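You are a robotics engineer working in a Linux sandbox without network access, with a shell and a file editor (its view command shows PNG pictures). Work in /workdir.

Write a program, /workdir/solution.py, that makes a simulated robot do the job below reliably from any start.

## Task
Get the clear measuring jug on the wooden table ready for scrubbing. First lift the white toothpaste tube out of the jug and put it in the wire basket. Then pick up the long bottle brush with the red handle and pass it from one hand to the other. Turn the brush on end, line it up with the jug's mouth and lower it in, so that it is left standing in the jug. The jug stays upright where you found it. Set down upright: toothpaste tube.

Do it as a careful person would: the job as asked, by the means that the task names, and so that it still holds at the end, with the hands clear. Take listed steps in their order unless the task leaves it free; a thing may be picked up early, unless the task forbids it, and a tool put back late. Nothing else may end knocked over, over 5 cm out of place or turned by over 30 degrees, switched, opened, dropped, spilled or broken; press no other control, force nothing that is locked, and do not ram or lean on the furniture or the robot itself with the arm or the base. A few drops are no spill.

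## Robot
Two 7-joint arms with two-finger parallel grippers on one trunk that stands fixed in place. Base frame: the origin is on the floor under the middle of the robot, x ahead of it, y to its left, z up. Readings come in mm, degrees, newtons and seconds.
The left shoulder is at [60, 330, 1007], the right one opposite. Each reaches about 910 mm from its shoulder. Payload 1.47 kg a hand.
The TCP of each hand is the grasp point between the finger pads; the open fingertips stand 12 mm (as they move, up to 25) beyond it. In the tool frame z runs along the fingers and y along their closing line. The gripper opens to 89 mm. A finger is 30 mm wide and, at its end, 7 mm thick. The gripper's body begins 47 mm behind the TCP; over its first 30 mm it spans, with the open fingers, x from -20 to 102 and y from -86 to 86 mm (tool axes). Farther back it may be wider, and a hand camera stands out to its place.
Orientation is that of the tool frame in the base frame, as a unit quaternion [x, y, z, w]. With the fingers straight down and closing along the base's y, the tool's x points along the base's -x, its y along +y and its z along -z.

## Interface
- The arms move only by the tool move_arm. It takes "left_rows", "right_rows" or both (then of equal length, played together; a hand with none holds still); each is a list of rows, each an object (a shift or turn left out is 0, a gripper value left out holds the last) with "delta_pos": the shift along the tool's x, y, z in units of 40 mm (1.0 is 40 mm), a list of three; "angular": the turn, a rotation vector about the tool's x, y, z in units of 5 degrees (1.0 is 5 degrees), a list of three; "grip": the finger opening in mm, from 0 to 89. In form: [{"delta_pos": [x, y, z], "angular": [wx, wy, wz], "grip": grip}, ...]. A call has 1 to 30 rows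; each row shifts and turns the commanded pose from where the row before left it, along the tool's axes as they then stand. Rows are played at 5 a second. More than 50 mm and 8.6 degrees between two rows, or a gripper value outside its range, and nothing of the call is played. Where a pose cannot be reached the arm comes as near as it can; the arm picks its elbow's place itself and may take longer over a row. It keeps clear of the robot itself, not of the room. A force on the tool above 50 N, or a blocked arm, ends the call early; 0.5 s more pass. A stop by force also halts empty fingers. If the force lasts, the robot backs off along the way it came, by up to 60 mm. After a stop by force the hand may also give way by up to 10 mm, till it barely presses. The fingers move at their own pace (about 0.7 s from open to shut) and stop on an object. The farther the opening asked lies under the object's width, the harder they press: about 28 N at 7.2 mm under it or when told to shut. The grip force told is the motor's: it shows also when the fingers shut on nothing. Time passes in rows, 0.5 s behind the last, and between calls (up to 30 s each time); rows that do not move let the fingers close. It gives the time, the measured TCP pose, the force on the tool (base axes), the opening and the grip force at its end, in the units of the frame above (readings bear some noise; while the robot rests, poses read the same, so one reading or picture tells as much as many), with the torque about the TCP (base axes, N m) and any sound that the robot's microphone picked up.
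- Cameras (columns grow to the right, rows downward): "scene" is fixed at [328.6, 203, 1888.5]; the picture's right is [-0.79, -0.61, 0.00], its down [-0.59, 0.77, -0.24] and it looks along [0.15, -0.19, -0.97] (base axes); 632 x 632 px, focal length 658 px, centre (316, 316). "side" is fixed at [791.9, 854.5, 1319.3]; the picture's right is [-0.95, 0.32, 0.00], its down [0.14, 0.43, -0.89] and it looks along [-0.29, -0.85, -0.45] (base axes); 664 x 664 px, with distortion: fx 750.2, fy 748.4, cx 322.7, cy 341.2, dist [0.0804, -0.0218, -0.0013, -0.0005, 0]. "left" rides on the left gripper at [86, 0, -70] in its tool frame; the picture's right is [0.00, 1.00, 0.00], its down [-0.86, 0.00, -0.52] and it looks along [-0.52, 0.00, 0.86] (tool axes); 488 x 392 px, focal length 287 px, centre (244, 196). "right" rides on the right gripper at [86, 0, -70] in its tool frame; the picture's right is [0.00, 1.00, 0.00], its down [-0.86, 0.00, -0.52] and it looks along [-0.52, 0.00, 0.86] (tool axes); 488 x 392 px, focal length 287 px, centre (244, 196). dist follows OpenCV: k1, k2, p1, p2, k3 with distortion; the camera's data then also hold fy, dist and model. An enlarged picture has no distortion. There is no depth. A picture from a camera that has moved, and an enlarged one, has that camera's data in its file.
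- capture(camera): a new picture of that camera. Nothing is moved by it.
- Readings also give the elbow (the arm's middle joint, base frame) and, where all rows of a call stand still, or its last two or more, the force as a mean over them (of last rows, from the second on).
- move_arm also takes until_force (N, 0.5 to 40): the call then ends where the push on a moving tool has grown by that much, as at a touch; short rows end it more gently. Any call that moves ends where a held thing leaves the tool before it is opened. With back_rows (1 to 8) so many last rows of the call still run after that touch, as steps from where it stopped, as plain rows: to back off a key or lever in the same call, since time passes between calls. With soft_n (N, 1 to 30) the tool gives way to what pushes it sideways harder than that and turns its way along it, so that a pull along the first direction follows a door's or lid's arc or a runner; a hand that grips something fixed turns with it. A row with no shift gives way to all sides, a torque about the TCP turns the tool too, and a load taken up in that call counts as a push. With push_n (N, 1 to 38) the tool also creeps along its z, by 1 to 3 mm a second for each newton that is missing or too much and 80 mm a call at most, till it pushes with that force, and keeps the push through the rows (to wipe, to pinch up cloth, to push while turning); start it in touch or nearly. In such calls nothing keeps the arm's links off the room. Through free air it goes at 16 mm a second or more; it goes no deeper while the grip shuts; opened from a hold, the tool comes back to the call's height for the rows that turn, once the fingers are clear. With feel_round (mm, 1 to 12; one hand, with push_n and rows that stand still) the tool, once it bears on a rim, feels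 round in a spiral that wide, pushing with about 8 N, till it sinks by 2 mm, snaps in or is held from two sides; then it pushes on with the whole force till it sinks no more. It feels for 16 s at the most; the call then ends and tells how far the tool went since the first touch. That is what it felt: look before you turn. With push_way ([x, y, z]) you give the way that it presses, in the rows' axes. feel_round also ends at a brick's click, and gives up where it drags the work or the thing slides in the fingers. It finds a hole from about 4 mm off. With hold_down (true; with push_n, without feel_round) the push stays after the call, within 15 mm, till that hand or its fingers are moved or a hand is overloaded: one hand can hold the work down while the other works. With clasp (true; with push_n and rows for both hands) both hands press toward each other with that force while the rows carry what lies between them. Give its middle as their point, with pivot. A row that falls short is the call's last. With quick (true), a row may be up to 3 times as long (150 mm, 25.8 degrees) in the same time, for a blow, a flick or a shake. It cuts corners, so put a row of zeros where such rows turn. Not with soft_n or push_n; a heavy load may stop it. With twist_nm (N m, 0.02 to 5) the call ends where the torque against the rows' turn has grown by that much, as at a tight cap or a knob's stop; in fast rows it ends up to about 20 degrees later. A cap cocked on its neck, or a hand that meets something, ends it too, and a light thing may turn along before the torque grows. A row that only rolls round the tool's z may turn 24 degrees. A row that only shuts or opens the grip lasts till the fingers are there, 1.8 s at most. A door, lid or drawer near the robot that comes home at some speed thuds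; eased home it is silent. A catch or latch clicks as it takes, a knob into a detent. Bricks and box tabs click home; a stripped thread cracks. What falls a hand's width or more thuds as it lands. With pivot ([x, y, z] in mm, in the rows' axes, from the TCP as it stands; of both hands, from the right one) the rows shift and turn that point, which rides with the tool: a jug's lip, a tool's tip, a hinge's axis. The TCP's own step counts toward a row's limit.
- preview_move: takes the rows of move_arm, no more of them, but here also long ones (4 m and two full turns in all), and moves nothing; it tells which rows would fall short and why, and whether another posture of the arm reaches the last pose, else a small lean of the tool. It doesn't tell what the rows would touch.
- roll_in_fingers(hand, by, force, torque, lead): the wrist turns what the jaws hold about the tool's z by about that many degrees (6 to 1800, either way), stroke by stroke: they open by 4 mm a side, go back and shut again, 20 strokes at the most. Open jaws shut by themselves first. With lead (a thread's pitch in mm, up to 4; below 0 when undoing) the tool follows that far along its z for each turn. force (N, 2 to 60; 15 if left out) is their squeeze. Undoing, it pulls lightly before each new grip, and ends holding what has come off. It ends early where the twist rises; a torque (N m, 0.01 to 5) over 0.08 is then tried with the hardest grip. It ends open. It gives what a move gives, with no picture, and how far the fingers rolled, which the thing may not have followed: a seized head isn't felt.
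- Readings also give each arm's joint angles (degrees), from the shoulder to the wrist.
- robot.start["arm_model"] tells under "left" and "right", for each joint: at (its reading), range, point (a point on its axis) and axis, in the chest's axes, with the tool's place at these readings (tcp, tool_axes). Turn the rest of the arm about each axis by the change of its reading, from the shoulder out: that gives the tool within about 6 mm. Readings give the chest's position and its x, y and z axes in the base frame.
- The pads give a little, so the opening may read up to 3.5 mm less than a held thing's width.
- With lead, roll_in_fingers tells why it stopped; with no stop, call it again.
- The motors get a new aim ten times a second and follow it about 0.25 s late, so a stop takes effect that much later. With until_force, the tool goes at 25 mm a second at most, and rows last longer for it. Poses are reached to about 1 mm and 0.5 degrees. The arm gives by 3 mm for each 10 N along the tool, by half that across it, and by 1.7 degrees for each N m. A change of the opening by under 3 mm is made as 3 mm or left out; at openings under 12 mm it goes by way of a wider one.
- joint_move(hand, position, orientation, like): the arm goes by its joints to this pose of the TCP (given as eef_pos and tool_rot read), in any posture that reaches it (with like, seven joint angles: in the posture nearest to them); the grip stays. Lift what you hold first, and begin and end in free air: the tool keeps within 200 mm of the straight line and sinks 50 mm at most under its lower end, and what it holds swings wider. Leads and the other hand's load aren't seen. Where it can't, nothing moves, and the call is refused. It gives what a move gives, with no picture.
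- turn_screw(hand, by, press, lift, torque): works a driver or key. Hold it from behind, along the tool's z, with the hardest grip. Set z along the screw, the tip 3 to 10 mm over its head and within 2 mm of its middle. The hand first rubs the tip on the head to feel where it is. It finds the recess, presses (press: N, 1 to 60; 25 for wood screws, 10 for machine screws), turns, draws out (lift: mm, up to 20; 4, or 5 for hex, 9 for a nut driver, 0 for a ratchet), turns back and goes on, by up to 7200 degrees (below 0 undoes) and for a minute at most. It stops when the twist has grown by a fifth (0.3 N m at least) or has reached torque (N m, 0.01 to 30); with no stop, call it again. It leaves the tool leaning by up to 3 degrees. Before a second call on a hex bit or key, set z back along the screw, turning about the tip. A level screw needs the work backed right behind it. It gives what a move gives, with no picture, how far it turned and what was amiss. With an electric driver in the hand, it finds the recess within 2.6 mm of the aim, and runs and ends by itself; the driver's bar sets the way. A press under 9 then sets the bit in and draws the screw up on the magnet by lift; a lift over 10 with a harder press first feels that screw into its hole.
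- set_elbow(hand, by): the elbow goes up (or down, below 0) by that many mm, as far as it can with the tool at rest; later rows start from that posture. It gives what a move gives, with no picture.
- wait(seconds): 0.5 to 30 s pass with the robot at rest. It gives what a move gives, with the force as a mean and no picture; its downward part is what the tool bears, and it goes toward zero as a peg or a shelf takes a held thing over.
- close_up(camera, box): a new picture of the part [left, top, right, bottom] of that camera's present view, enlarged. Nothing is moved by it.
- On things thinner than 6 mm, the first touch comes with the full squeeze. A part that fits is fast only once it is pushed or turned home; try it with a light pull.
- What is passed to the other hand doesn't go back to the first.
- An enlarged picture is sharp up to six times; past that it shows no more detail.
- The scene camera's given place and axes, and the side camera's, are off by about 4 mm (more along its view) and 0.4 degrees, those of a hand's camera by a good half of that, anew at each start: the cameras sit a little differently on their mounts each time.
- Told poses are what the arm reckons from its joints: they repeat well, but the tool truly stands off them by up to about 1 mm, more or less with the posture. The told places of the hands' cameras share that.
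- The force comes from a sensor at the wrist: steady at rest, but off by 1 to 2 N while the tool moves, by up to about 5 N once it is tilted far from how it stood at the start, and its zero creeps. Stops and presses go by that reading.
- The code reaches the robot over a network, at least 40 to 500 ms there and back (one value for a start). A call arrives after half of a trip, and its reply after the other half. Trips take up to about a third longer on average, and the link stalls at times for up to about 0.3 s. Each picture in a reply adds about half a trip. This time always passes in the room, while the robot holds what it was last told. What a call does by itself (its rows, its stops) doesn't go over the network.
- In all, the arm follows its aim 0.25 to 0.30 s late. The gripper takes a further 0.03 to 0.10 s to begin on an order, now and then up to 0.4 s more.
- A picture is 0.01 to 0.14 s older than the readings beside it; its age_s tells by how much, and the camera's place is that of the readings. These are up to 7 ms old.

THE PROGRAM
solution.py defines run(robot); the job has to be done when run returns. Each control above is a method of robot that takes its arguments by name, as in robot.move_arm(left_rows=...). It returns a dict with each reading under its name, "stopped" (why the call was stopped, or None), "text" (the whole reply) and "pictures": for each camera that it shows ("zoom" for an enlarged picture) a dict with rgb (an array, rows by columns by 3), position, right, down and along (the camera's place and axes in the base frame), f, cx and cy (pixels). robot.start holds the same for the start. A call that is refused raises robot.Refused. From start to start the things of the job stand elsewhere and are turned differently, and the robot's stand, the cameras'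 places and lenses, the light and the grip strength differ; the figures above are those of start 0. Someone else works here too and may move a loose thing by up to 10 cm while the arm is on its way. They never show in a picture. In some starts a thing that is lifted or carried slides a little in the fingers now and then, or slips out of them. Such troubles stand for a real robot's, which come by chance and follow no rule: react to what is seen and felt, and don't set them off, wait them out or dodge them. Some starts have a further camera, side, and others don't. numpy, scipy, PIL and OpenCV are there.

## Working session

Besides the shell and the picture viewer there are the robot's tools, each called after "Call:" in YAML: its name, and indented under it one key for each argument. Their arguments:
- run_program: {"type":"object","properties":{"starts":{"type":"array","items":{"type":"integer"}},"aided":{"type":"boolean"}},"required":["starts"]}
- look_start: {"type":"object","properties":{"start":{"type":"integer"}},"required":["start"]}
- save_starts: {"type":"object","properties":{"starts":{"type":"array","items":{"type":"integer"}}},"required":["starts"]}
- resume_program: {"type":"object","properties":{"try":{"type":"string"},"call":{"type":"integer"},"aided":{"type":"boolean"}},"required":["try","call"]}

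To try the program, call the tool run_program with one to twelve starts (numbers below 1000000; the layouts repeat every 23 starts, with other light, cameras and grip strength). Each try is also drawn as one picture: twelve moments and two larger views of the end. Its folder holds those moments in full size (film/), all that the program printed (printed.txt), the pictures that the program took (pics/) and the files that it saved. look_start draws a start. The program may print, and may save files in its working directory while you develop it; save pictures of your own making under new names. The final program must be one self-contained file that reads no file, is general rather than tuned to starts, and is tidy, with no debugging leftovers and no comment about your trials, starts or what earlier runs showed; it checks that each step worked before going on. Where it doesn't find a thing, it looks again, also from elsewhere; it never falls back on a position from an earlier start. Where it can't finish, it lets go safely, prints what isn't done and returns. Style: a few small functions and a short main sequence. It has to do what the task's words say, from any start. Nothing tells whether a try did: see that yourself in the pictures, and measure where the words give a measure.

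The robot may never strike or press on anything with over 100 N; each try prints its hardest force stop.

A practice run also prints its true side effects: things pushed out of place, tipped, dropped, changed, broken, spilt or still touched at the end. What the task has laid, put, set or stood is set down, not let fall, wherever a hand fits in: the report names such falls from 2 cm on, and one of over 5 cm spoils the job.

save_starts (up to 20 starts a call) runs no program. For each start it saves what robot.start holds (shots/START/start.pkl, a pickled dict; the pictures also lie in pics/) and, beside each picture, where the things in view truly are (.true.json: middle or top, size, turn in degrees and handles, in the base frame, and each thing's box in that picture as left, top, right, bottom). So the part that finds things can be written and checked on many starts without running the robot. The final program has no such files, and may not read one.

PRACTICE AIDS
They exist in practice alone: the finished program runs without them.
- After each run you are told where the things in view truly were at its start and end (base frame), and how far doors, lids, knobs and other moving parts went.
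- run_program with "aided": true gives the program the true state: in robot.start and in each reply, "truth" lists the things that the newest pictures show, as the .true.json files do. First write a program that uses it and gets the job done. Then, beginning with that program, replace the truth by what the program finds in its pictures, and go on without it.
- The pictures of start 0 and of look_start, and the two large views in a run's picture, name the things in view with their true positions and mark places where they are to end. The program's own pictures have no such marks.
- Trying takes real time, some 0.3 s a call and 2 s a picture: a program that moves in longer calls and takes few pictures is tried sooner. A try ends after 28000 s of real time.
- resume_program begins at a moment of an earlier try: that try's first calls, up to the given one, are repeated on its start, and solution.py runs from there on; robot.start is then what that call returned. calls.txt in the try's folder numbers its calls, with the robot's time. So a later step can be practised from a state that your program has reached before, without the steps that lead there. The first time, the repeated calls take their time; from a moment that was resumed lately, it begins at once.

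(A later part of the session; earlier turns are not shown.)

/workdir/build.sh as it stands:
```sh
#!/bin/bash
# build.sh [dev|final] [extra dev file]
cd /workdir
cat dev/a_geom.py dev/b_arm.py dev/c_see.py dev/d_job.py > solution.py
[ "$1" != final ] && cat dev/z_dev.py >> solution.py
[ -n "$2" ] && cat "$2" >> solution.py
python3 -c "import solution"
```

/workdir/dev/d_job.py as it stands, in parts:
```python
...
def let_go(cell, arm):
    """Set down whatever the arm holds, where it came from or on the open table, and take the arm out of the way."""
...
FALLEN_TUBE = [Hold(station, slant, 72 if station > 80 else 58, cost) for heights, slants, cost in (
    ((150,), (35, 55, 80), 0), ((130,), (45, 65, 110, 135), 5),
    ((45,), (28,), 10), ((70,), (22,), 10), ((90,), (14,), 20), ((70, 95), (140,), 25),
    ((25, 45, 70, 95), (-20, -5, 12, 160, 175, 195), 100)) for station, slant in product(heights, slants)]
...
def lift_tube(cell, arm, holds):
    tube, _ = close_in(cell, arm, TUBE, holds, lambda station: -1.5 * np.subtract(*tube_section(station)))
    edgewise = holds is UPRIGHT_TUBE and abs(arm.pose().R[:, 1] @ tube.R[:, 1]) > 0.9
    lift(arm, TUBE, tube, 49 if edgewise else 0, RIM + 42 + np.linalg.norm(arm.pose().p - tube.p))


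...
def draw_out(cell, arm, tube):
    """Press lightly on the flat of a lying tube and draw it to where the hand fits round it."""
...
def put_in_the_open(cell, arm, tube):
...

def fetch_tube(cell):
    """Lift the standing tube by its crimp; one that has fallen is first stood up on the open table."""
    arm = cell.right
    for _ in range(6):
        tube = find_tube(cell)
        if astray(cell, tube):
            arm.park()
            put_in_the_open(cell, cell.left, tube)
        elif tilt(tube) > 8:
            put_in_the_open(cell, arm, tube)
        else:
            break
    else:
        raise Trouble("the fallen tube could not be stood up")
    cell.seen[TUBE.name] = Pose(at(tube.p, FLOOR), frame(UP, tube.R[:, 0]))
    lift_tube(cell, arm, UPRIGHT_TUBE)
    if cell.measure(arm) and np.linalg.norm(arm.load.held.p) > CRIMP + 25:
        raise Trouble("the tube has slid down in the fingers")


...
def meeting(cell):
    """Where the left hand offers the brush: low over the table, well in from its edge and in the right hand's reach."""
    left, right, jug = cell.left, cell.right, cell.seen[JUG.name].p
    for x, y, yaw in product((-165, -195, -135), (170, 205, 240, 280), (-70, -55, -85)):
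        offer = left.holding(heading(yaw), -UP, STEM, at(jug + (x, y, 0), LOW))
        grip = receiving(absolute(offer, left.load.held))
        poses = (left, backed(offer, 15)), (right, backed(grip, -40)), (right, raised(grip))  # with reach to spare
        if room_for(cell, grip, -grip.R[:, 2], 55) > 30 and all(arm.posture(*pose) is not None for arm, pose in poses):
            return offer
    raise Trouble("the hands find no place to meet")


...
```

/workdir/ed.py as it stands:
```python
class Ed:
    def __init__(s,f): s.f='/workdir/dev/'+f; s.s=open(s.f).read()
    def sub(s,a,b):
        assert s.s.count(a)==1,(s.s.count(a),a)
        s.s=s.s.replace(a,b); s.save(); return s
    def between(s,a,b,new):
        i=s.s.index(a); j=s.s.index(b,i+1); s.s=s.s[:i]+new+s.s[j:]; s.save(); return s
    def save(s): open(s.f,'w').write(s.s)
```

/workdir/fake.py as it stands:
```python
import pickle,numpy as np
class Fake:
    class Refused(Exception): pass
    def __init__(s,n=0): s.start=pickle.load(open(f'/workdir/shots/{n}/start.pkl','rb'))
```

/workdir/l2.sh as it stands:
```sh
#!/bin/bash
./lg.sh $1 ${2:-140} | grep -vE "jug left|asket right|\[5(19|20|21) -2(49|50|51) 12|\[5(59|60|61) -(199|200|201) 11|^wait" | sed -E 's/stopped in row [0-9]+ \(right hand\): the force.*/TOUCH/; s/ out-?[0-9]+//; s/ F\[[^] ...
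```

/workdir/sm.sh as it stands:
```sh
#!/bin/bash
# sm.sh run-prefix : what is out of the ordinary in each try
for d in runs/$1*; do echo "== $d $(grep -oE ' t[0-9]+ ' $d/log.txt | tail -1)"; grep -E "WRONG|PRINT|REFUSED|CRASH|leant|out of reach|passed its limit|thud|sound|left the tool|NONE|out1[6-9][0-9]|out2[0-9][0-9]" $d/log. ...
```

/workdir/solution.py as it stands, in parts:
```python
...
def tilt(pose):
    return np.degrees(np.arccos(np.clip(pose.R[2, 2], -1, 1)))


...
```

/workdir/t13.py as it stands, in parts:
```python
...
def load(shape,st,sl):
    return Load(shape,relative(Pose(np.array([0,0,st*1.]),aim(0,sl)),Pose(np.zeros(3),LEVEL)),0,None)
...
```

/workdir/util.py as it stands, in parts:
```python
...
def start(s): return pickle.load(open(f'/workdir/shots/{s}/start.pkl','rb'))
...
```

Call:
run_program:
  starts: [1,5,13,7,16,8,112,22]
  aided: true

```text
start 1: the program ran to its end; ended at 458 s after 303 calls; force stops 0; side effects: none; picture: runs/053_start1/film.png
truly, at the start (base frame, mm): toothpaste tube middle [680.0, -5.0, 836.0], turned -90.0 degrees; basket top [566.0, -420.0, 755.0], turned 103.0 degrees; bottle brush middle [609.0, 288.0, 782.0], turned -175.0 degrees; measuring jug middle [680.0, -20.0, 822.0], turned -90.0 degrees
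truly, at the end (base frame, mm): toothpaste tube middle [603.0, -411.0, 837.0], turned -100.0 degrees; basket top [564.0, -420.0, 755.0], turned 104.0 degrees; bottle brush middle [676.0, 3.0, 916.0], turned -60.0 degrees; measuring jug middle [680.0, -20.0, 822.0], turned -90.0 degrees; yellow bottle lid middle [944.0, 190.0, 907.0], turned to -0.0 degrees (shut 0.0, open 150.0); wire basket middle [564.0, -420.0, 825.0], turned 104.0 degrees
truly, parts that move: navy bottle lid turns from 0 (shut) to 150 (open) degrees: -0 at the start, -0 to -0 on the way, -0 at the end; navy bottle lid turns from 0 (shut) to 150 (open) degrees: -0 at the start, -0 to -0 on the way, -0 at the end; cream bottle lid turns from 0 (shut) to 150 (open) degrees: -0 at the start, -0 to -0 on the way, -0 at the end; yellow bottle lid turns from 0 (shut) to 150 (open) degrees: -0 at the start, -0 to -0 on the way, -0 at the end; navy bottle lid turns from 0 (shut) to 150 (open) degrees: -0 at the start, -0 to -0 on the way, -0 at the end
move_tube: the toothpaste tube slipped out of the right hand
move_tube: the toothpaste tube slipped out of the right hand
move_tube: the toothpaste tube slipped out of the right hand
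move_tube: the toothpaste tube slipped out of the right hand
move_brush: the brush slipped out of the left hand
Done.

start 5: the program ran to its end; ended at 157 s after 95 calls; force stops 0; side effects: none; picture: runs/053_start5/film.png
truly, at the start (base frame, mm): toothpaste tube middle [780.0, 96.0, 836.0], turned -90.0 degrees; basket top [595.0, -286.0, 755.0], turned 64.0 degrees; bottle brush middle [608.0, 226.0, 782.0], turned 174.0 degrees; measuring jug middle [780.0, 81.0, 822.0], turned -90.0 degrees; wire basket middle [595.0, -286.0, 825.0], turned 64.0 degrees
truly, at the end (base frame, mm): toothpaste tube middle [626.0, -306.0, 837.0], turned -87.0 degrees; basket top [595.0, -286.0, 755.0], turned 64.0 degrees; bottle brush middle [778.0, 98.0, 915.0], turned -42.0 degrees; measuring jug middle [780.0, 81.0, 822.0], turned -90.0 degrees; wire basket middle [595.0, -286.0, 825.0], turned 64.0 degrees; yellow bottle lid middle [1044.0, 291.0, 907.0], turned to -0.0 degrees (shut 0.0, open 150.0)
truly, parts that move: navy bottle lid turns from 0 (shut) to 150 (open) degrees: -0 at the start, -0 to -0 on the way, -0 at the end; navy bottle lid turns from 0 (shut) to 150 (open) degrees: -0 at the start, -0 to -0 on the way, -0 at the end; cream bottle lid turns from 0 (shut) to 150 (open) degrees: -0 at the start, -0 to -0 on the way, -0 at the end; yellow bottle lid turns from 0 (shut) to 150 (open) degrees: -0 at the start, -0 to -0 on the way, -0 at the end; navy bottle lid turns from 0 (shut) to 150 (open) degrees: -0 at the start, -0 to -0 on the way, -0 at the end
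Done.

start 13: the program ran to its end; ended at 171 s after 94 calls; force stops 0; side effects: none; picture: runs/053_start13/film.png
truly, at the start (base frame, mm): toothpaste tube middle [730.0, 185.0, 836.0], turned -90.0 degrees; basket top [535.0, -164.0, 755.0], turned -126.0 degrees; bottle brush middle [592.0, 326.0, 782.0], turned -177.0 degrees; measuring jug middle [730.0, 170.0, 822.0], turned -90.0 degrees
truly, at the end (base frame, mm): toothpaste tube middle [547.0, -172.0, 837.0], turned -69.0 degrees; basket top [535.0, -164.0, 755.0], turned -126.0 degrees; bottle brush middle [727.0, 194.0, 915.0], turned -34.0 degrees; measuring jug middle [730.0, 170.0, 822.0], turned -90.0 degrees; wire basket middle [535.0, -164.0, 825.0], turned -126.0 degrees; yellow bottle lid middle [994.0, 381.0, 907.0], turned to -0.0 degrees (shut 0.0, open 150.0)
truly, parts that move: navy bottle lid turns from 0 (shut) to 150 (open) degrees: -0 at the start, -0 to -0 on the way, -0 at the end; navy bottle lid turns from 0 (shut) to 150 (open) degrees: -0 at the start, -0 to -0 on the way, -0 at the end; yellow bottle lid turns from 0 (shut) to 150 (open) degrees: -0 at the start, -0 to -0 on the way, -0 at the end; cream bottle lid turns from 0 (shut) to 150 (open) degrees: -0 at the start, -0 to -0 on the way, -0 at the end; navy bottle lid turns from 0 (shut) to 150 (open) degrees: -0 at the start, -0 to -0 on the way, -0 at the end
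Done.

start 7: the program ran to its end; ended at 320 s after 193 calls; force stops 0; side effects: none; picture: runs/053_start7/film.png
truly, at the start (base frame, mm): toothpaste tube middle [730.0, 130.0, 836.0], turned -90.0 degrees; basket top [573.0, -114.0, 755.0], turned -178.0 degrees; bottle brush middle [569.0, 223.0, 782.0], turned -99.0 degrees; measuring jug middle [730.0, 115.0, 822.0], turned -90.0 degrees; wire basket middle [573.0, -114.0, 825.0], turned -178.0 degrees
truly, at the end (base frame, mm): toothpaste tube middle [567.0, -116.0, 837.0], turned -66.0 degrees; basket top [573.0, -114.0, 755.0], turned -178.0 degrees; bottle brush middle [741.0, 122.0, 915.0], turned 169.0 degrees; measuring jug middle [730.0, 115.0, 822.0], turned -90.0 degrees; wire basket middle [573.0, -114.0, 825.0], turned -178.0 degrees; yellow bottle lid middle [994.0, 326.0, 907.0], turned to -0.0 degrees (shut 0.0, open 150.0)
truly, parts that move: navy bottle lid turns from 0 (shut) to 150 (open) degrees: -0 at the start, -0 to -0 on the way, -0 at the end; navy bottle lid turns from 0 (shut) to 150 (open) degrees: -0 at the start, -0 to -0 on the way, -0 at the end; cream bottle lid turns from 0 (shut) to 150 (open) degrees: -0 at the start, -0 to -0 on the way, -0 at the end; yellow bottle lid turns from 0 (shut) to 150 (open) degrees: -0 at the start, -0 to -0 on the way, -0 at the end; navy bottle lid turns from 0 (shut) to 150 (open) degrees: -0 at the start, -0 to -0 on the way, -0 at the end
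move_tube: the toothpaste tube slipped out of the right hand
move_brush: the brush slipped out of the left hand
move_brush: the brush slipped out of the left hand
move_brush: the brush slipped out of the left hand
move_brush: the brush slipped out of the left hand
Done.

start 16: the program ran to its end; ended at 291 s after 188 calls; force stops 0; side effects: none; picture: runs/053_start16/film.png
truly, at the start (base frame, mm): toothpaste tube middle [730.0, 32.0, 836.0], turned -90.0 degrees; basket top [601.0, -350.0, 755.0], turned 179.0 degrees; bottle brush middle [622.0, 354.0, 782.0], turned 81.0 degrees; measuring jug middle [730.0, 17.0, 822.0], turned -90.0 degrees; wire basket middle [601.0, -350.0, 825.0], turned 179.0 degrees
truly, at the end (base frame, mm): toothpaste tube middle [615.0, -349.0, 837.0], turned 88.0 degrees; basket top [601.0, -350.0, 755.0], turned 179.0 degrees; bottle brush middle [722.0, 41.0, 915.0], turned -42.0 degrees; measuring jug middle [730.0, 17.0, 822.0], turned -90.0 degrees; wire basket middle [601.0, -350.0, 825.0], turned 179.0 degrees; yellow bottle lid middle [994.0, 227.0, 907.0], turned to -0.0 degrees (shut 0.0, open 150.0)
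truly, parts that move: navy bottle lid turns from 0 (shut) to 150 (open) degrees: -0 at the start, -0 to -0 on the way, -0 at the end; navy bottle lid turns from 0 (shut) to 150 (open) degrees: -0 at the start, -0 to -0 on the way, -0 at the end; cream bottle lid turns from 0 (shut) to 150 (open) degrees: -0 at the start, -0 to -0 on the way, -0 at the end; yellow bottle lid turns from 0 (shut) to 150 (open) degrees: -0 at the start, -0 to -0 on the way, -0 at the end; navy bottle lid turns from 0 (shut) to 150 (open) degrees: -0 at the start, -0 to -0 on the way, -0 at the end
move_tube: the toothpaste tube slipped out of the right hand
move_tube: the toothpaste tube slipped out of the right hand
Done.

start 8: the program ran to its end; ended at 149 s after 92 calls; force stops 0; side effects: none; picture: runs/053_start8/film.png
truly, at the start (base frame, mm): toothpaste tube middle [730.0, 2.0, 836.0], turned -90.0 degrees; basket top [506.0, -266.0, 755.0], turned 94.0 degrees; bottle brush middle [475.0, 255.0, 782.0], turned -100.0 degrees; measuring jug middle [730.0, -13.0, 822.0], turned -90.0 degrees; wire basket middle [506.0, -266.0, 825.0], turned 94.0 degrees
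truly, at the end (base frame, mm): toothpaste tube middle [549.0, -266.0, 837.0], turned -80.0 degrees; basket top [506.0, -266.0, 755.0], turned 94.0 degrees; bottle brush middle [724.0, 8.0, 916.0], turned -44.0 degrees; measuring jug middle [730.0, -13.0, 822.0], turned -90.0 degrees; wire basket middle [506.0, -266.0, 825.0], turned 94.0 degrees; yellow bottle lid middle [994.0, 197.0, 907.0], turned to -0.0 degrees (shut 0.0, open 150.0)
truly, parts that move: navy bottle lid turns from 0 (shut) to 150 (open) degrees: -0 at the start, -0 to -0 on the way, -0 at the end; navy bottle lid turns from 0 (shut) to 150 (open) degrees: -0 at the start, -0 to -0 on the way, -0 at the end; cream bottle lid turns from 0 (shut) to 150 (open) degrees: -0 at the start, -0 to -0 on the way, -0 at the end; yellow bottle lid turns from 0 (shut) to 150 (open) degrees: -0 at the start, -0 to -0 on the way, -0 at the end; navy bottle lid turns from 0 (shut) to 150 (open) degrees: -0 at the start, -0 to -0 on the way, -0 at the end
Done.

start 112: the program ran to its end; ended at 172 s after 110 calls; force stops 0; side effects: none; picture: runs/053_start112/film.png
truly, at the start (base frame, mm): toothpaste tube middle [780.0, 26.0, 836.0], turned -90.0 degrees; basket top [582.0, -309.0, 755.0], turned 15.0 degrees; bottle brush middle [612.0, 358.0, 782.0], turned 82.0 degrees; measuring jug middle [780.0, 11.0, 822.0], turned -90.0 degrees
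truly, at the end (base frame, mm): toothpaste tube middle [581.0, -312.0, 837.0], turned -87.0 degrees; basket top [582.0, -309.0, 755.0], turned 15.0 degrees; bottle brush middle [787.0, 36.0, 915.0], turned -88.0 degrees; measuring jug middle [780.0, 11.0, 822.0], turned -90.0 degrees; wire basket middle [582.0, -309.0, 825.0], turned 15.0 degrees; yellow bottle lid middle [1044.0, 221.0, 907.0], turned to -0.0 degrees (shut 0.0, open 150.0)
truly, parts that move: navy bottle lid turns from 0 (shut) to 150 (open) degrees: -0 at the start, -0 to -0 on the way, -0 at the end; navy bottle lid turns from 0 (shut) to 150 (open) degrees: -0 at the start, -0 to -0 on the way, -0 at the end; cream bottle lid turns from 0 (shut) to 150 (open) degrees: -0 at the start, -0 to -0 on the way, -0 at the end; yellow bottle lid turns from 0 (shut) to 150 (open) degrees: -0 at the start, -0 to -0 on the way, -0 at the end; navy bottle lid turns from 0 (shut) to 150 (open) degrees: -0 at the start, -0 to -0 on the way, -0 at the end
move_brush: the brush slipped out of the left hand
Done.

start 22: the program ran to its end; ended at 181 s after 110 calls; force stops 0; side effects: none; picture: runs/053_start22/film.png
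truly, at the start (base frame, mm): toothpaste tube middle [780.0, 43.0, 836.0], turned -90.0 degrees; basket top [590.0, -290.0, 755.0], turned -58.0 degrees; bottle brush middle [694.0, 224.0, 782.0], turned -24.0 degrees; measuring jug middle [780.0, 28.0, 822.0], turned -90.0 degrees; wire basket middle [590.0, -290.0, 825.0], turned -58.0 degrees
truly, at the end (base frame, mm): toothpaste tube middle [625.0, -274.0, 837.0], turned -85.0 degrees; basket top [590.0, -290.0, 755.0], turned -58.0 degrees; bottle brush middle [777.0, 43.0, 915.0], turned -45.0 degrees; measuring jug middle [780.0, 28.0, 822.0], turned -90.0 degrees; wire basket middle [590.0, -290.0, 825.0], turned -58.0 degrees; yellow bottle lid middle [1044.0, 239.0, 907.0], turned to -0.0 degrees (shut 0.0, open 150.0)
truly, parts that move: navy bottle lid turns from 0 (shut) to 150 (open) degrees: -0 at the start, -0 to -0 on the way, -0 at the end; navy bottle lid turns from 0 (shut) to 150 (open) degrees: -0 at the start, -0 to -0 on the way, -0 at the end; cream bottle lid turns from 0 (shut) to 150 (open) degrees: -0 at the start, -0 to -0 on the way, -0 at the end; yellow bottle lid turns from 0 (shut) to 150 (open) degrees: -0 at the start, -0 to -0 on the way, -0 at the end; navy bottle lid turns from 0 (shut) to 150 (open) degrees: -0 at the start, -0 to -0 on the way, -0 at the end
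move_brush: the brush slipped out of the left hand
Done.
```

```bash
cd /workdir; sed -i "s#runs/03\[2-8\]\*#runs/053*#" t_land.py; python3 t_land.py; ./sm.sh 053 150 | grep -v "slipped\|thud" | head -50; for s in 5 13 8; do echo "== $s"; tac runs/053_start$s/log.txt | sed '/CHOSE/q' | tac | sed -E 's/ q \[[^]]*\]//; s/  +/ /g; s/\[ /[/g; s/ out-?[0-9]+//' | cut -c1-150 | sed -n '7,22p'; done
```

```text
053_start1 move z 857 sideways lean 0 toward [   7. -100.] -> stem landed [13. 36.] along lean -35
053_start112 join z 865 sideways lean 0 toward [-94. -34.] -> stem landed [36. -1.] along lean -34
053_start22 join z 858 sideways lean 0 toward [ 38. -93.] -> stem landed [  2. -17.] along lean 16
053_start7 move z 853 sideways lean 0 toward [ 99. -16.] -> stem landed [-29.  12.] along lean -30
053_start7 join z 866 sideways lean 0 toward [-99. -10.] -> stem landed [-99. -59.] along lean 104
053_start7 join z 864 sideways lean 0 toward [-100.   -9.] -> stem landed [-37. -20.] along lean 39
053_start7 join z 865 sideways lean 0 toward [-99. -11.] -> stem landed [-41. -26.] along lean 43
== runs/053_start1  t456 
join R t11 [520 -250 1250] y5 p62 op 88.8 0.0 q [7 -18 3 99 -1 71 5] out189 
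move R t36 [682 -3 980] y-1 p35 op 48.9 0.1 q [36 24 -6 100 -76 25 96] out34 stopped in row 5 (right hand): the held thing left the tool; the commande
join R t78 [657 -292 1093] y-3 p37 op 49.1 0.0 q [6 -5 -5 126 -33 7 35] out141 stopped (right hand): the held thing left the tool; the commanded pose 
SPOT#16 tube left+right t102 0.43/0.62/0.65/0.65 NONE p [691 -303 772] tilt 96 (true 94) err [-2 2 -1] 0deg
move R t174 [471 55 820] y-80 p84 op 0.0 20.9 q [44 30 1 101 -6 53 131] out-16 stopped in row 6 (right hand): the held thing left the tool; the comman
move R t207 [483 -14 868] y100 p61 op 0.0 20.3 q [31 14 -3 121 42 44 78] out68 stopped in row 5 (right hand): the held thing left the tool; the comman
REFUSED joint_move right [494.9 66.2 1015.8] it found no way there; nothing moved
join R t295 [541 35 1097] y36 p35 op 49.1 0.0 q [29 -4 8 128 -5 1 5] out102 stopped (right hand): the held thing left the tool; the commanded pose is 
move L t384 [625 287 857] y4 p74 op 0.0 20.6 q [3 17 2 120 -6 28 14] out0 stopped in row 4 (left hand): the held thing left the tool; the commanded po
PRINT Done.
== runs/053_start112  t169 
join L t91 [616 195 865] y-69 p85 op 0.0 23.0 q [14 24 -2 104 6 50 118] out0 stopped (left hand): the held thing left the tool; the commanded pose is 
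PRINT Done.
== runs/053_start13  t167 
PRINT Done.
== runs/053_start16  t288 
join R t13 [520 -250 1250] y5 p62 op 88.7 0.2 q [6 -18 4 99 -1 71 5] out161 
join R t45 [743 -177 1092] y1 p44 op 49.1 0.2 q [42 17 -32 99 -3 21 26] out70 stopped (right hand): the held thing left the tool; the commanded pose i
move R t133 [539 18 982] y52 p35 op 48.8 0.6 q [10 13 9 123 -79 -26 55] out106 stopped in row 5 (right hand): the held thing left the tool; the comman
REFUSED joint_move right [612.1 -348.7 1099.2] it found no way there; nothing moved
PRINT Done.
== runs/053_start22  t178 
join R t13 [520 -250 1250] y5 p62 op 88.7 0.1 q [6 -18 4 99 -1 71 5] out174 
join L t98 [651 222 858] y-162 p88 op 0.0 22.9 q [8 32 2 90 0 59 32] out0 stopped (left hand): the held thing left the tool; the commanded pose is now
PRINT Done.
== runs/053_start5  t154 
join R t12 [521 -250 1250] y5 p62 op 88.7 0.1 q [8 -18 3 99 -2 71 6] out196 
PRINT Done.
== runs/053_start7  t316 
move R t40 [729 131 1014] y1 p35 op 49.3 0.1 q [62 51 -39 66 -16 28 58] out-95 stopped in row 6 (right hand): the held thing left the tool; the comman
move L t138 [574 249 853] y67 p89 op 0.0 22.1 q [5 17 4 115 -2 48 -89] out0 stopped in row 4 (left hand): the held thing left the tool; the commanded 
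join L t173 [567 302 866] y-83 p86 op 0.0 22.2 q [2 14 -1 118 6 48 93] out0 stopped (left hand): the held thing left the tool; the commanded pose is n
join L t202 [565 301 864] y-87 p85 op 0.0 21.5 q [0 14 2 118 6 48 93] out0 stopped (left hand): the held thing left the tool; the commanded pose is no
join L t232 [566 303 865] y-84 p85 op 0.0 22.5 q [-2 14 3 118 5 48 94] out0 stopped (left hand): the held thing left the tool; the commanded pose is n
PRINT Done.
== runs/053_start8  t146 
join R t11 [520 -250 1250] y5 p62 op 88.8 0.0 q [9 -18 2 99 -2 71 6] out179 
SPOT#14 brush right t100 0.62/0.62 ok p [570 108 852] tilt 94 (true 96) err [-1 13 -3] 2deg WRONG
PRINT Done.
== 5
move L t95 [630 221 782] y-7 p75 F [0.2 0. 0. ] op 34.0 0.1 
move L t97 [630 221 782] y-7 p75 F [0.1 0.2 -0.2] op 3.2 25.5 
move L t98 [630 222 856] y-7 p74 F [-0.2 0. -0.7] op 3.2 24.5 
join L t102 [640 385 868] y-70 p70 F [0. 0.3 -0.8] op 3.2 25.1 
join L t103 [615 266 867] y-70 p70 F [0.4 0.1 -1.3] op 3.2 25.3 
move R t104 [560 -200 1150] y15 p45 F [0. 0.1 0.1] op 54.7 0.0 
join R t107 [569 113 900] y37 p25 F [-0.1 0.5 -0.2] op 54.7 0.0 
SPOT#14 brush right t107 0.66/0.66 ok p [645 185 858] tilt 92 (true 96) err [-2 3 3] 4deg
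move R t109 [613 148 878] y37 p24 F [-0.3 0.3 0.3] op 54.7 0.0 
move R t110 [648 175 859] y37 p24 F [-0.4 0.5 0.4] op 54.7 0.0 
move R t112 [648 174 858] y37 p25 F [-2. -0.3 -0.9] op 17.3 27.7 
move L t114 [616 266 869] y-70 p70 F [0. 0.1 -0.3] op 48.5 0.2 
move L t116 [615 266 929] y-70 p70 F [0. 0.3 -0.6] op 48.5 0.0 
join L t119 [430 470 1200] y-20 p50 F [-0.1 0.6 -0.2] op 48.5 0.0 
move R t122 [648 174 990] y37 p24 F [0. 0.3 -0.6] op 17.3 27.6 
join R t123 [680 0 1222] y28 p0 F [-0.2 0.6 -0.3] op 17.3 27.9 
== 13
move L t102 [613 330 782] y2 p74 F [0.1 0.4 0.1] op 34.0 0.2 
move L t103 [613 330 782] y1 p74 F [-0.1 0.4 0.1] op 3.1 25.0 
move L t105 [614 330 857] y2 p74 F [-0.2 0.1 -0.8] op 3.1 25.6 
join L t109 [588 483 868] y-70 p70 F [-0.4 0.1 -0.6] op 3.1 25.0 
join L t111 [563 364 868] y-70 p70 F [-0.5 -0.1 -0.7] op 3.1 24.9 
move R t113 [560 -200 1150] y15 p45 F [0. 0.2 -0.2] op 54.7 0.1 
join R t116 [517 210 901] y37 p25 F [-0.1 0.2 0. ] op 54.7 0.1 
SPOT#14 brush right t116 0.60/0.60 ok p [595 278 859] tilt 92 (true 96) err [0 2 3] 3deg
move R t118 [561 241 878] y37 p24 F [0. 0.2 -0.1] op 54.7 0.1 
move R t120 [597 268 859] y37 p24 F [-0.1 0.1 0.1] op 54.7 0.1 
move R t122 [596 268 858] y37 p24 F [-1.5 -0.3 0. ] op 17.3 27.9 
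move L t124 [563 363 868] y-70 p70 F [-0.1 0. -0.1] op 47.9 0.0 
move L t126 [564 365 931] y-70 p70 F [-0.3 0.1 -0.5] op 47.9 0.0 
join L t128 [431 470 1199] y-20 p50 F [-0.3 -0.1 0.1] op 47.9 0.1 
move R t130 [596 267 990] y37 p24 F [0.1 -0.2 -0.7] op 17.3 27.8 
join R t132 [680 0 1222] y28 p-0 F [-0.3 0. -0.7] op 17.3 27.9 
== 8
move L t88 [485 289 781] y66 p89 F [-0.2 -0.4 0. ] op 34.0 0.0 
move L t90 [484 289 780] y73 p90 F [-0.1 -0.4 0. ] op 3.2 24.6 
move L t91 [485 289 856] y66 p89 F [-0.5 -0.2 -1. ] op 3.2 24.6 
join L t96 [564 173 866] y-86 p85 F [-0.4 -0.6 -0.4] op 3.2 24.8 
move R t97 [560 -200 1150] y15 p45 F [-0.3 -0.2 0.2] op 54.7 0.1 
join R t100 [480 40 900] y22 p25 F [-0.1 -0.4 0.5] op 54.7 0.0 
SPOT#14 brush right t100 0.62/0.62 ok p [570 108 852] tilt 94 (true 96) err [-1 13 -3] 2deg WRONG
move R t102 [529 81 872] y21 p24 F [-0.3 -0.4 0.8] op 54.7 0.0 
move R t104 [568 97 852] y22 p24 F [-0.3 -0.5 0.7] op 54.7 0.0 
move R t105 [569 98 853] y22 p24 F [0.4 0.4 2.7] op 17.2 28.2 
move L t106 [565 173 867] y-84 p85 F [-0.2 -0.9 -0.2] op 48.0 0.0 
move L t108 [564 173 931] y-84 p85 F [-0.3 -0.8 0. ] op 48.0 0.0 
join L t112 [430 470 1200] y-20 p50 F [-0.4 -0.3 0.2] op 48.0 0.0 
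move R t114 [568 98 991] y22 p24 F [0.1 -0.7 0.1] op 17.2 27.3 
join R t116 [680 0 1221] y28 p0 F [0.3 -0.2 -0.1] op 17.2 27.9 
join R t119 [680 0 1221] y28 p0 F [0.1 -0.6 0.1] op 17.2 28.2 
```

```bash
cd /workdir && ./build.sh final && diff old/solution_048.py solution.py; awk 'length>120' solution.py; python3 -m pyflakes solution.py 2>&1 | head; wc -l solution.py
```

```text
25a26,29
> class NoRoom(Trouble):
>     """No pose for the hand is both clear and in reach."""
> 
> 
482c486
<         self.robot, self.seen, self.passed = robot, {}, False
---
>         self.robot, self.seen, self.handling, self.passed = robot, {}, TUBE, False
544a549,556
>     def from_brush(self, places):
>         """Distance of each place from the brush, for as long as that is to be left alone."""
>         if self.handling is BRUSH:
>             return np.full(len(places), np.inf)
>         heights = np.arange(BRUSH_TIP, 56, 15)
>         balls = along(self.seen[BRUSH.name], heights[:, None])
>         return np.min(cdist(places, balls) - np.where(heights < -140, 28, 11), 1)
> 
546c558
<         """Distance of each place from the walls of the jug and the basket, and from the room's wall behind that."""
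---
>         """Distance of each place from the walls of the jug and the basket, the room's wall and the waiting brush."""
548c560,561
<         return np.minimum(np.hypot(beside, above), places[:, 1] - min(self.seen[BASKET.name].p[1] - 160, -480))
---
>         walls = np.minimum(np.hypot(beside, above), places[:, 1] - min(self.seen[BASKET.name].p[1] - 160, -480))
>         return np.minimum(walls, self.from_brush(places))
586c599
<     for _, option in sorted(rated, key=lambda pair: pair[0])[:120]:
---
>     for _, option in sorted(rated, key=lambda pair: pair[0])[:250]:
589c602
<     raise Trouble(f"the {arm.side} hand finds no room to take or put the thing as it is")
---
>     raise NoRoom(f"the {arm.side} hand finds no room to take or put the thing as it is")
650a664,669
> def in_strip(cell, places):
>     """How far places keep inside the clear strip of the table, from its front edge to just behind the jug."""
>     behind = places[:, 0] - cell.seen[JUG.name].p[0]
>     return min(behind.min() + 300, 130 - behind.max())
> 
> 
654,656c673
<     room = min(cell.outside(places).min(), places[:, 0].min() - cell.seen[JUG.name].p[0] + 300)
<     if shape is TUBE:
<         room = min(room, cdist(places[:, :2], spine(BRUSH, cell.seen[BRUSH.name])[:, :2]).min() - 15)
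---
>     room = min(cell.outside(places).min(), in_strip(cell, places), cell.from_brush(places).min())
666a684
>     swerves = range(-50, 51, 25) if shape is TUBE else ()
669c687
<         ways = [(0, UP, heading(yaw), 0, at(place, TABLE))] if shape is TUBE else []
---
>         ways = [(abs(swerve), UP, heading(yaw + swerve), 0, at(place, TABLE)) for swerve in swerves]
733,734c751,790
< def put_in_the_open(cell, arm):
<     lift_tube(cell, arm, FALLEN_TUBE)
---
> def way_out(cell, arm, tube):
>     """The shift that gives a lying tube most room on its own side of the walls, and brings a far one nearer."""
>     def merit(shift):
>         places = spine(TUBE, tube) + shift
>         walls, rest = (side * cell.outside(places)).min(), min(in_strip(cell, places), cell.from_brush(places).min())
>         room = min(walls, rest + 30, 90)
>         return room - 0.5 * max(gap(places[4], arm.shoulder), 650) - 0.1 * np.linalg.norm(shift)
> 
>     side = np.sign(cell.outside(along(tube, TUBE.middle)[None]))
>     return max((length * heading(yaw) for length, yaw in product((40, 60, 80), range(0, 360, 15))), key=merit)
> 
> 
> def presses(cell, arm, place, shift):
>     """Options for laying the lowest edge of the shut fingertips on a place, with room to shift from there."""
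>     for yaw, pitch, roll in product(range(0, 360, 30), (40, 60, 75), range(0, 360, 45)):
>         R = aim(yaw, pitch) @ frame(UP, heading(roll))
>         p = place - R @ (np.clip(-5 * R[2], -1, 1) * (15, 7, 24))
>         if room_for(cell, Pose(p + shift, R), UP, 0) > 0:
>             yield putting(arm, -0.3 * pitch, Pose(p, R))._replace(opening=0)
> 
> 
> def draw_out(cell, arm, tube):
>     """Press lightly on the flat of a lying tube and draw it to where the hand fits round it."""
>     shift = way_out(cell, arm, tube)
>     _, above, press, _ = choose(cell, arm, presses(cell, arm, along(tube, 90) + 13 * UP, shift))
>     arm.swing(*above)
>     arm.grip(0)
>     arm.go(press.p + 25 * UP, step=15)
>     if arm.line(press.p - 12 * UP, step=4, until_force=2):
>         arm.line(arm.pose().p + shift, step=6, push_n=6, push_way=(-press.R[2]).tolist())
>     arm.line(at(arm.pose().p, above.p[2]), step=15)
> 
> 
> def put_in_the_open(cell, arm, tube):
>     try:
>         lift_tube(cell, arm, FALLEN_TUBE)
>     except NoRoom:
>         if tilt(tube) < 70:
>             raise
>         return draw_out(cell, arm, tube)
742c798
<     for _ in range(4):
---
>     for _ in range(6):
746c802
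<             put_in_the_open(cell, cell.left)
---
>             put_in_the_open(cell, cell.left, tube)
748c804
<             put_in_the_open(cell, arm)
---
>             put_in_the_open(cell, arm, tube)
800c856
< BRUSH_HOLDS = {"left": [Hold(STEM, slant, 34, 0) for slant in (0, -17, 180, 197)],
---
> BRUSH_HOLDS = {"left": [Hold(STEM, slant, 34, 0) for slant in (-20, 185, 200)],
831c887
<         offer = left.holding(heading(yaw), 0.7 * heading(yaw - 90) - UP, STEM, at(jug + (x, y, 0), LOW))
---
>         offer = left.holding(heading(yaw), -UP, STEM, at(jug + (x, y, 0), LOW))
917a974
>     cell.handling = BRUSH
python3.13: No module named pyflakes
1005 solution.py
```

```bash
cd /workdir && python3 - <<'E'
from ed import Ed
e=Ed('d_job.py')
e.between('def put_in_the_open','def fetch_tube','''def put_in_the_open(cell, arm, tube):
    """Move the tube to the open table; one that lies where no grip fits is only drawn out, for a start."""
    try:
        lift_tube(cell, arm, FALLEN_TUBE)
    except NoRoom:
        if tilt(tube) < 70:
            raise
        draw_out(cell, arm, tube)
    else:
        arm.load = arm.load._replace(origin=None)
        let_go(cell, arm)


''')
e.sub('''    """Where the left hand offers the brush: low over the table, well in from its edge and in the right hand's reach."""''','''    """Where the left hand offers the brush: straight down, low, well in from the table's edge and in easy reach."""''')
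E
./build.sh final && awk 'length>120' solution.py; cp solution.py old/solution_054.py; mkdir -p old/src054; cp dev/[a-d]_*.py old/src054/; tail -25 solution.py
```

```text
        raise Trouble("the brush was not seen standing in the jug")


# ---------------------------------------------------------------- the job

def attempt(cell, step, tries=20):
    for _ in range(tries):
        try:
            step(cell)
            return True
        except (Trouble, cell.robot.Refused) as trouble:
            print(f"{step.__name__}: {trouble}")
            for arm in sorted((cell.right, cell.left), key=Arm.holds):
                let_go(cell, arm)
    return False


def run(robot):
    cell = Cell(robot)
    if not attempt(cell, move_tube):
        print("Not done: the tube is not standing in the basket, and the brush is not in the jug.")
    elif not attempt(cell, move_brush):
        print("Not done: the brush is not standing in the jug.")
    else:
        print("Done.")
```

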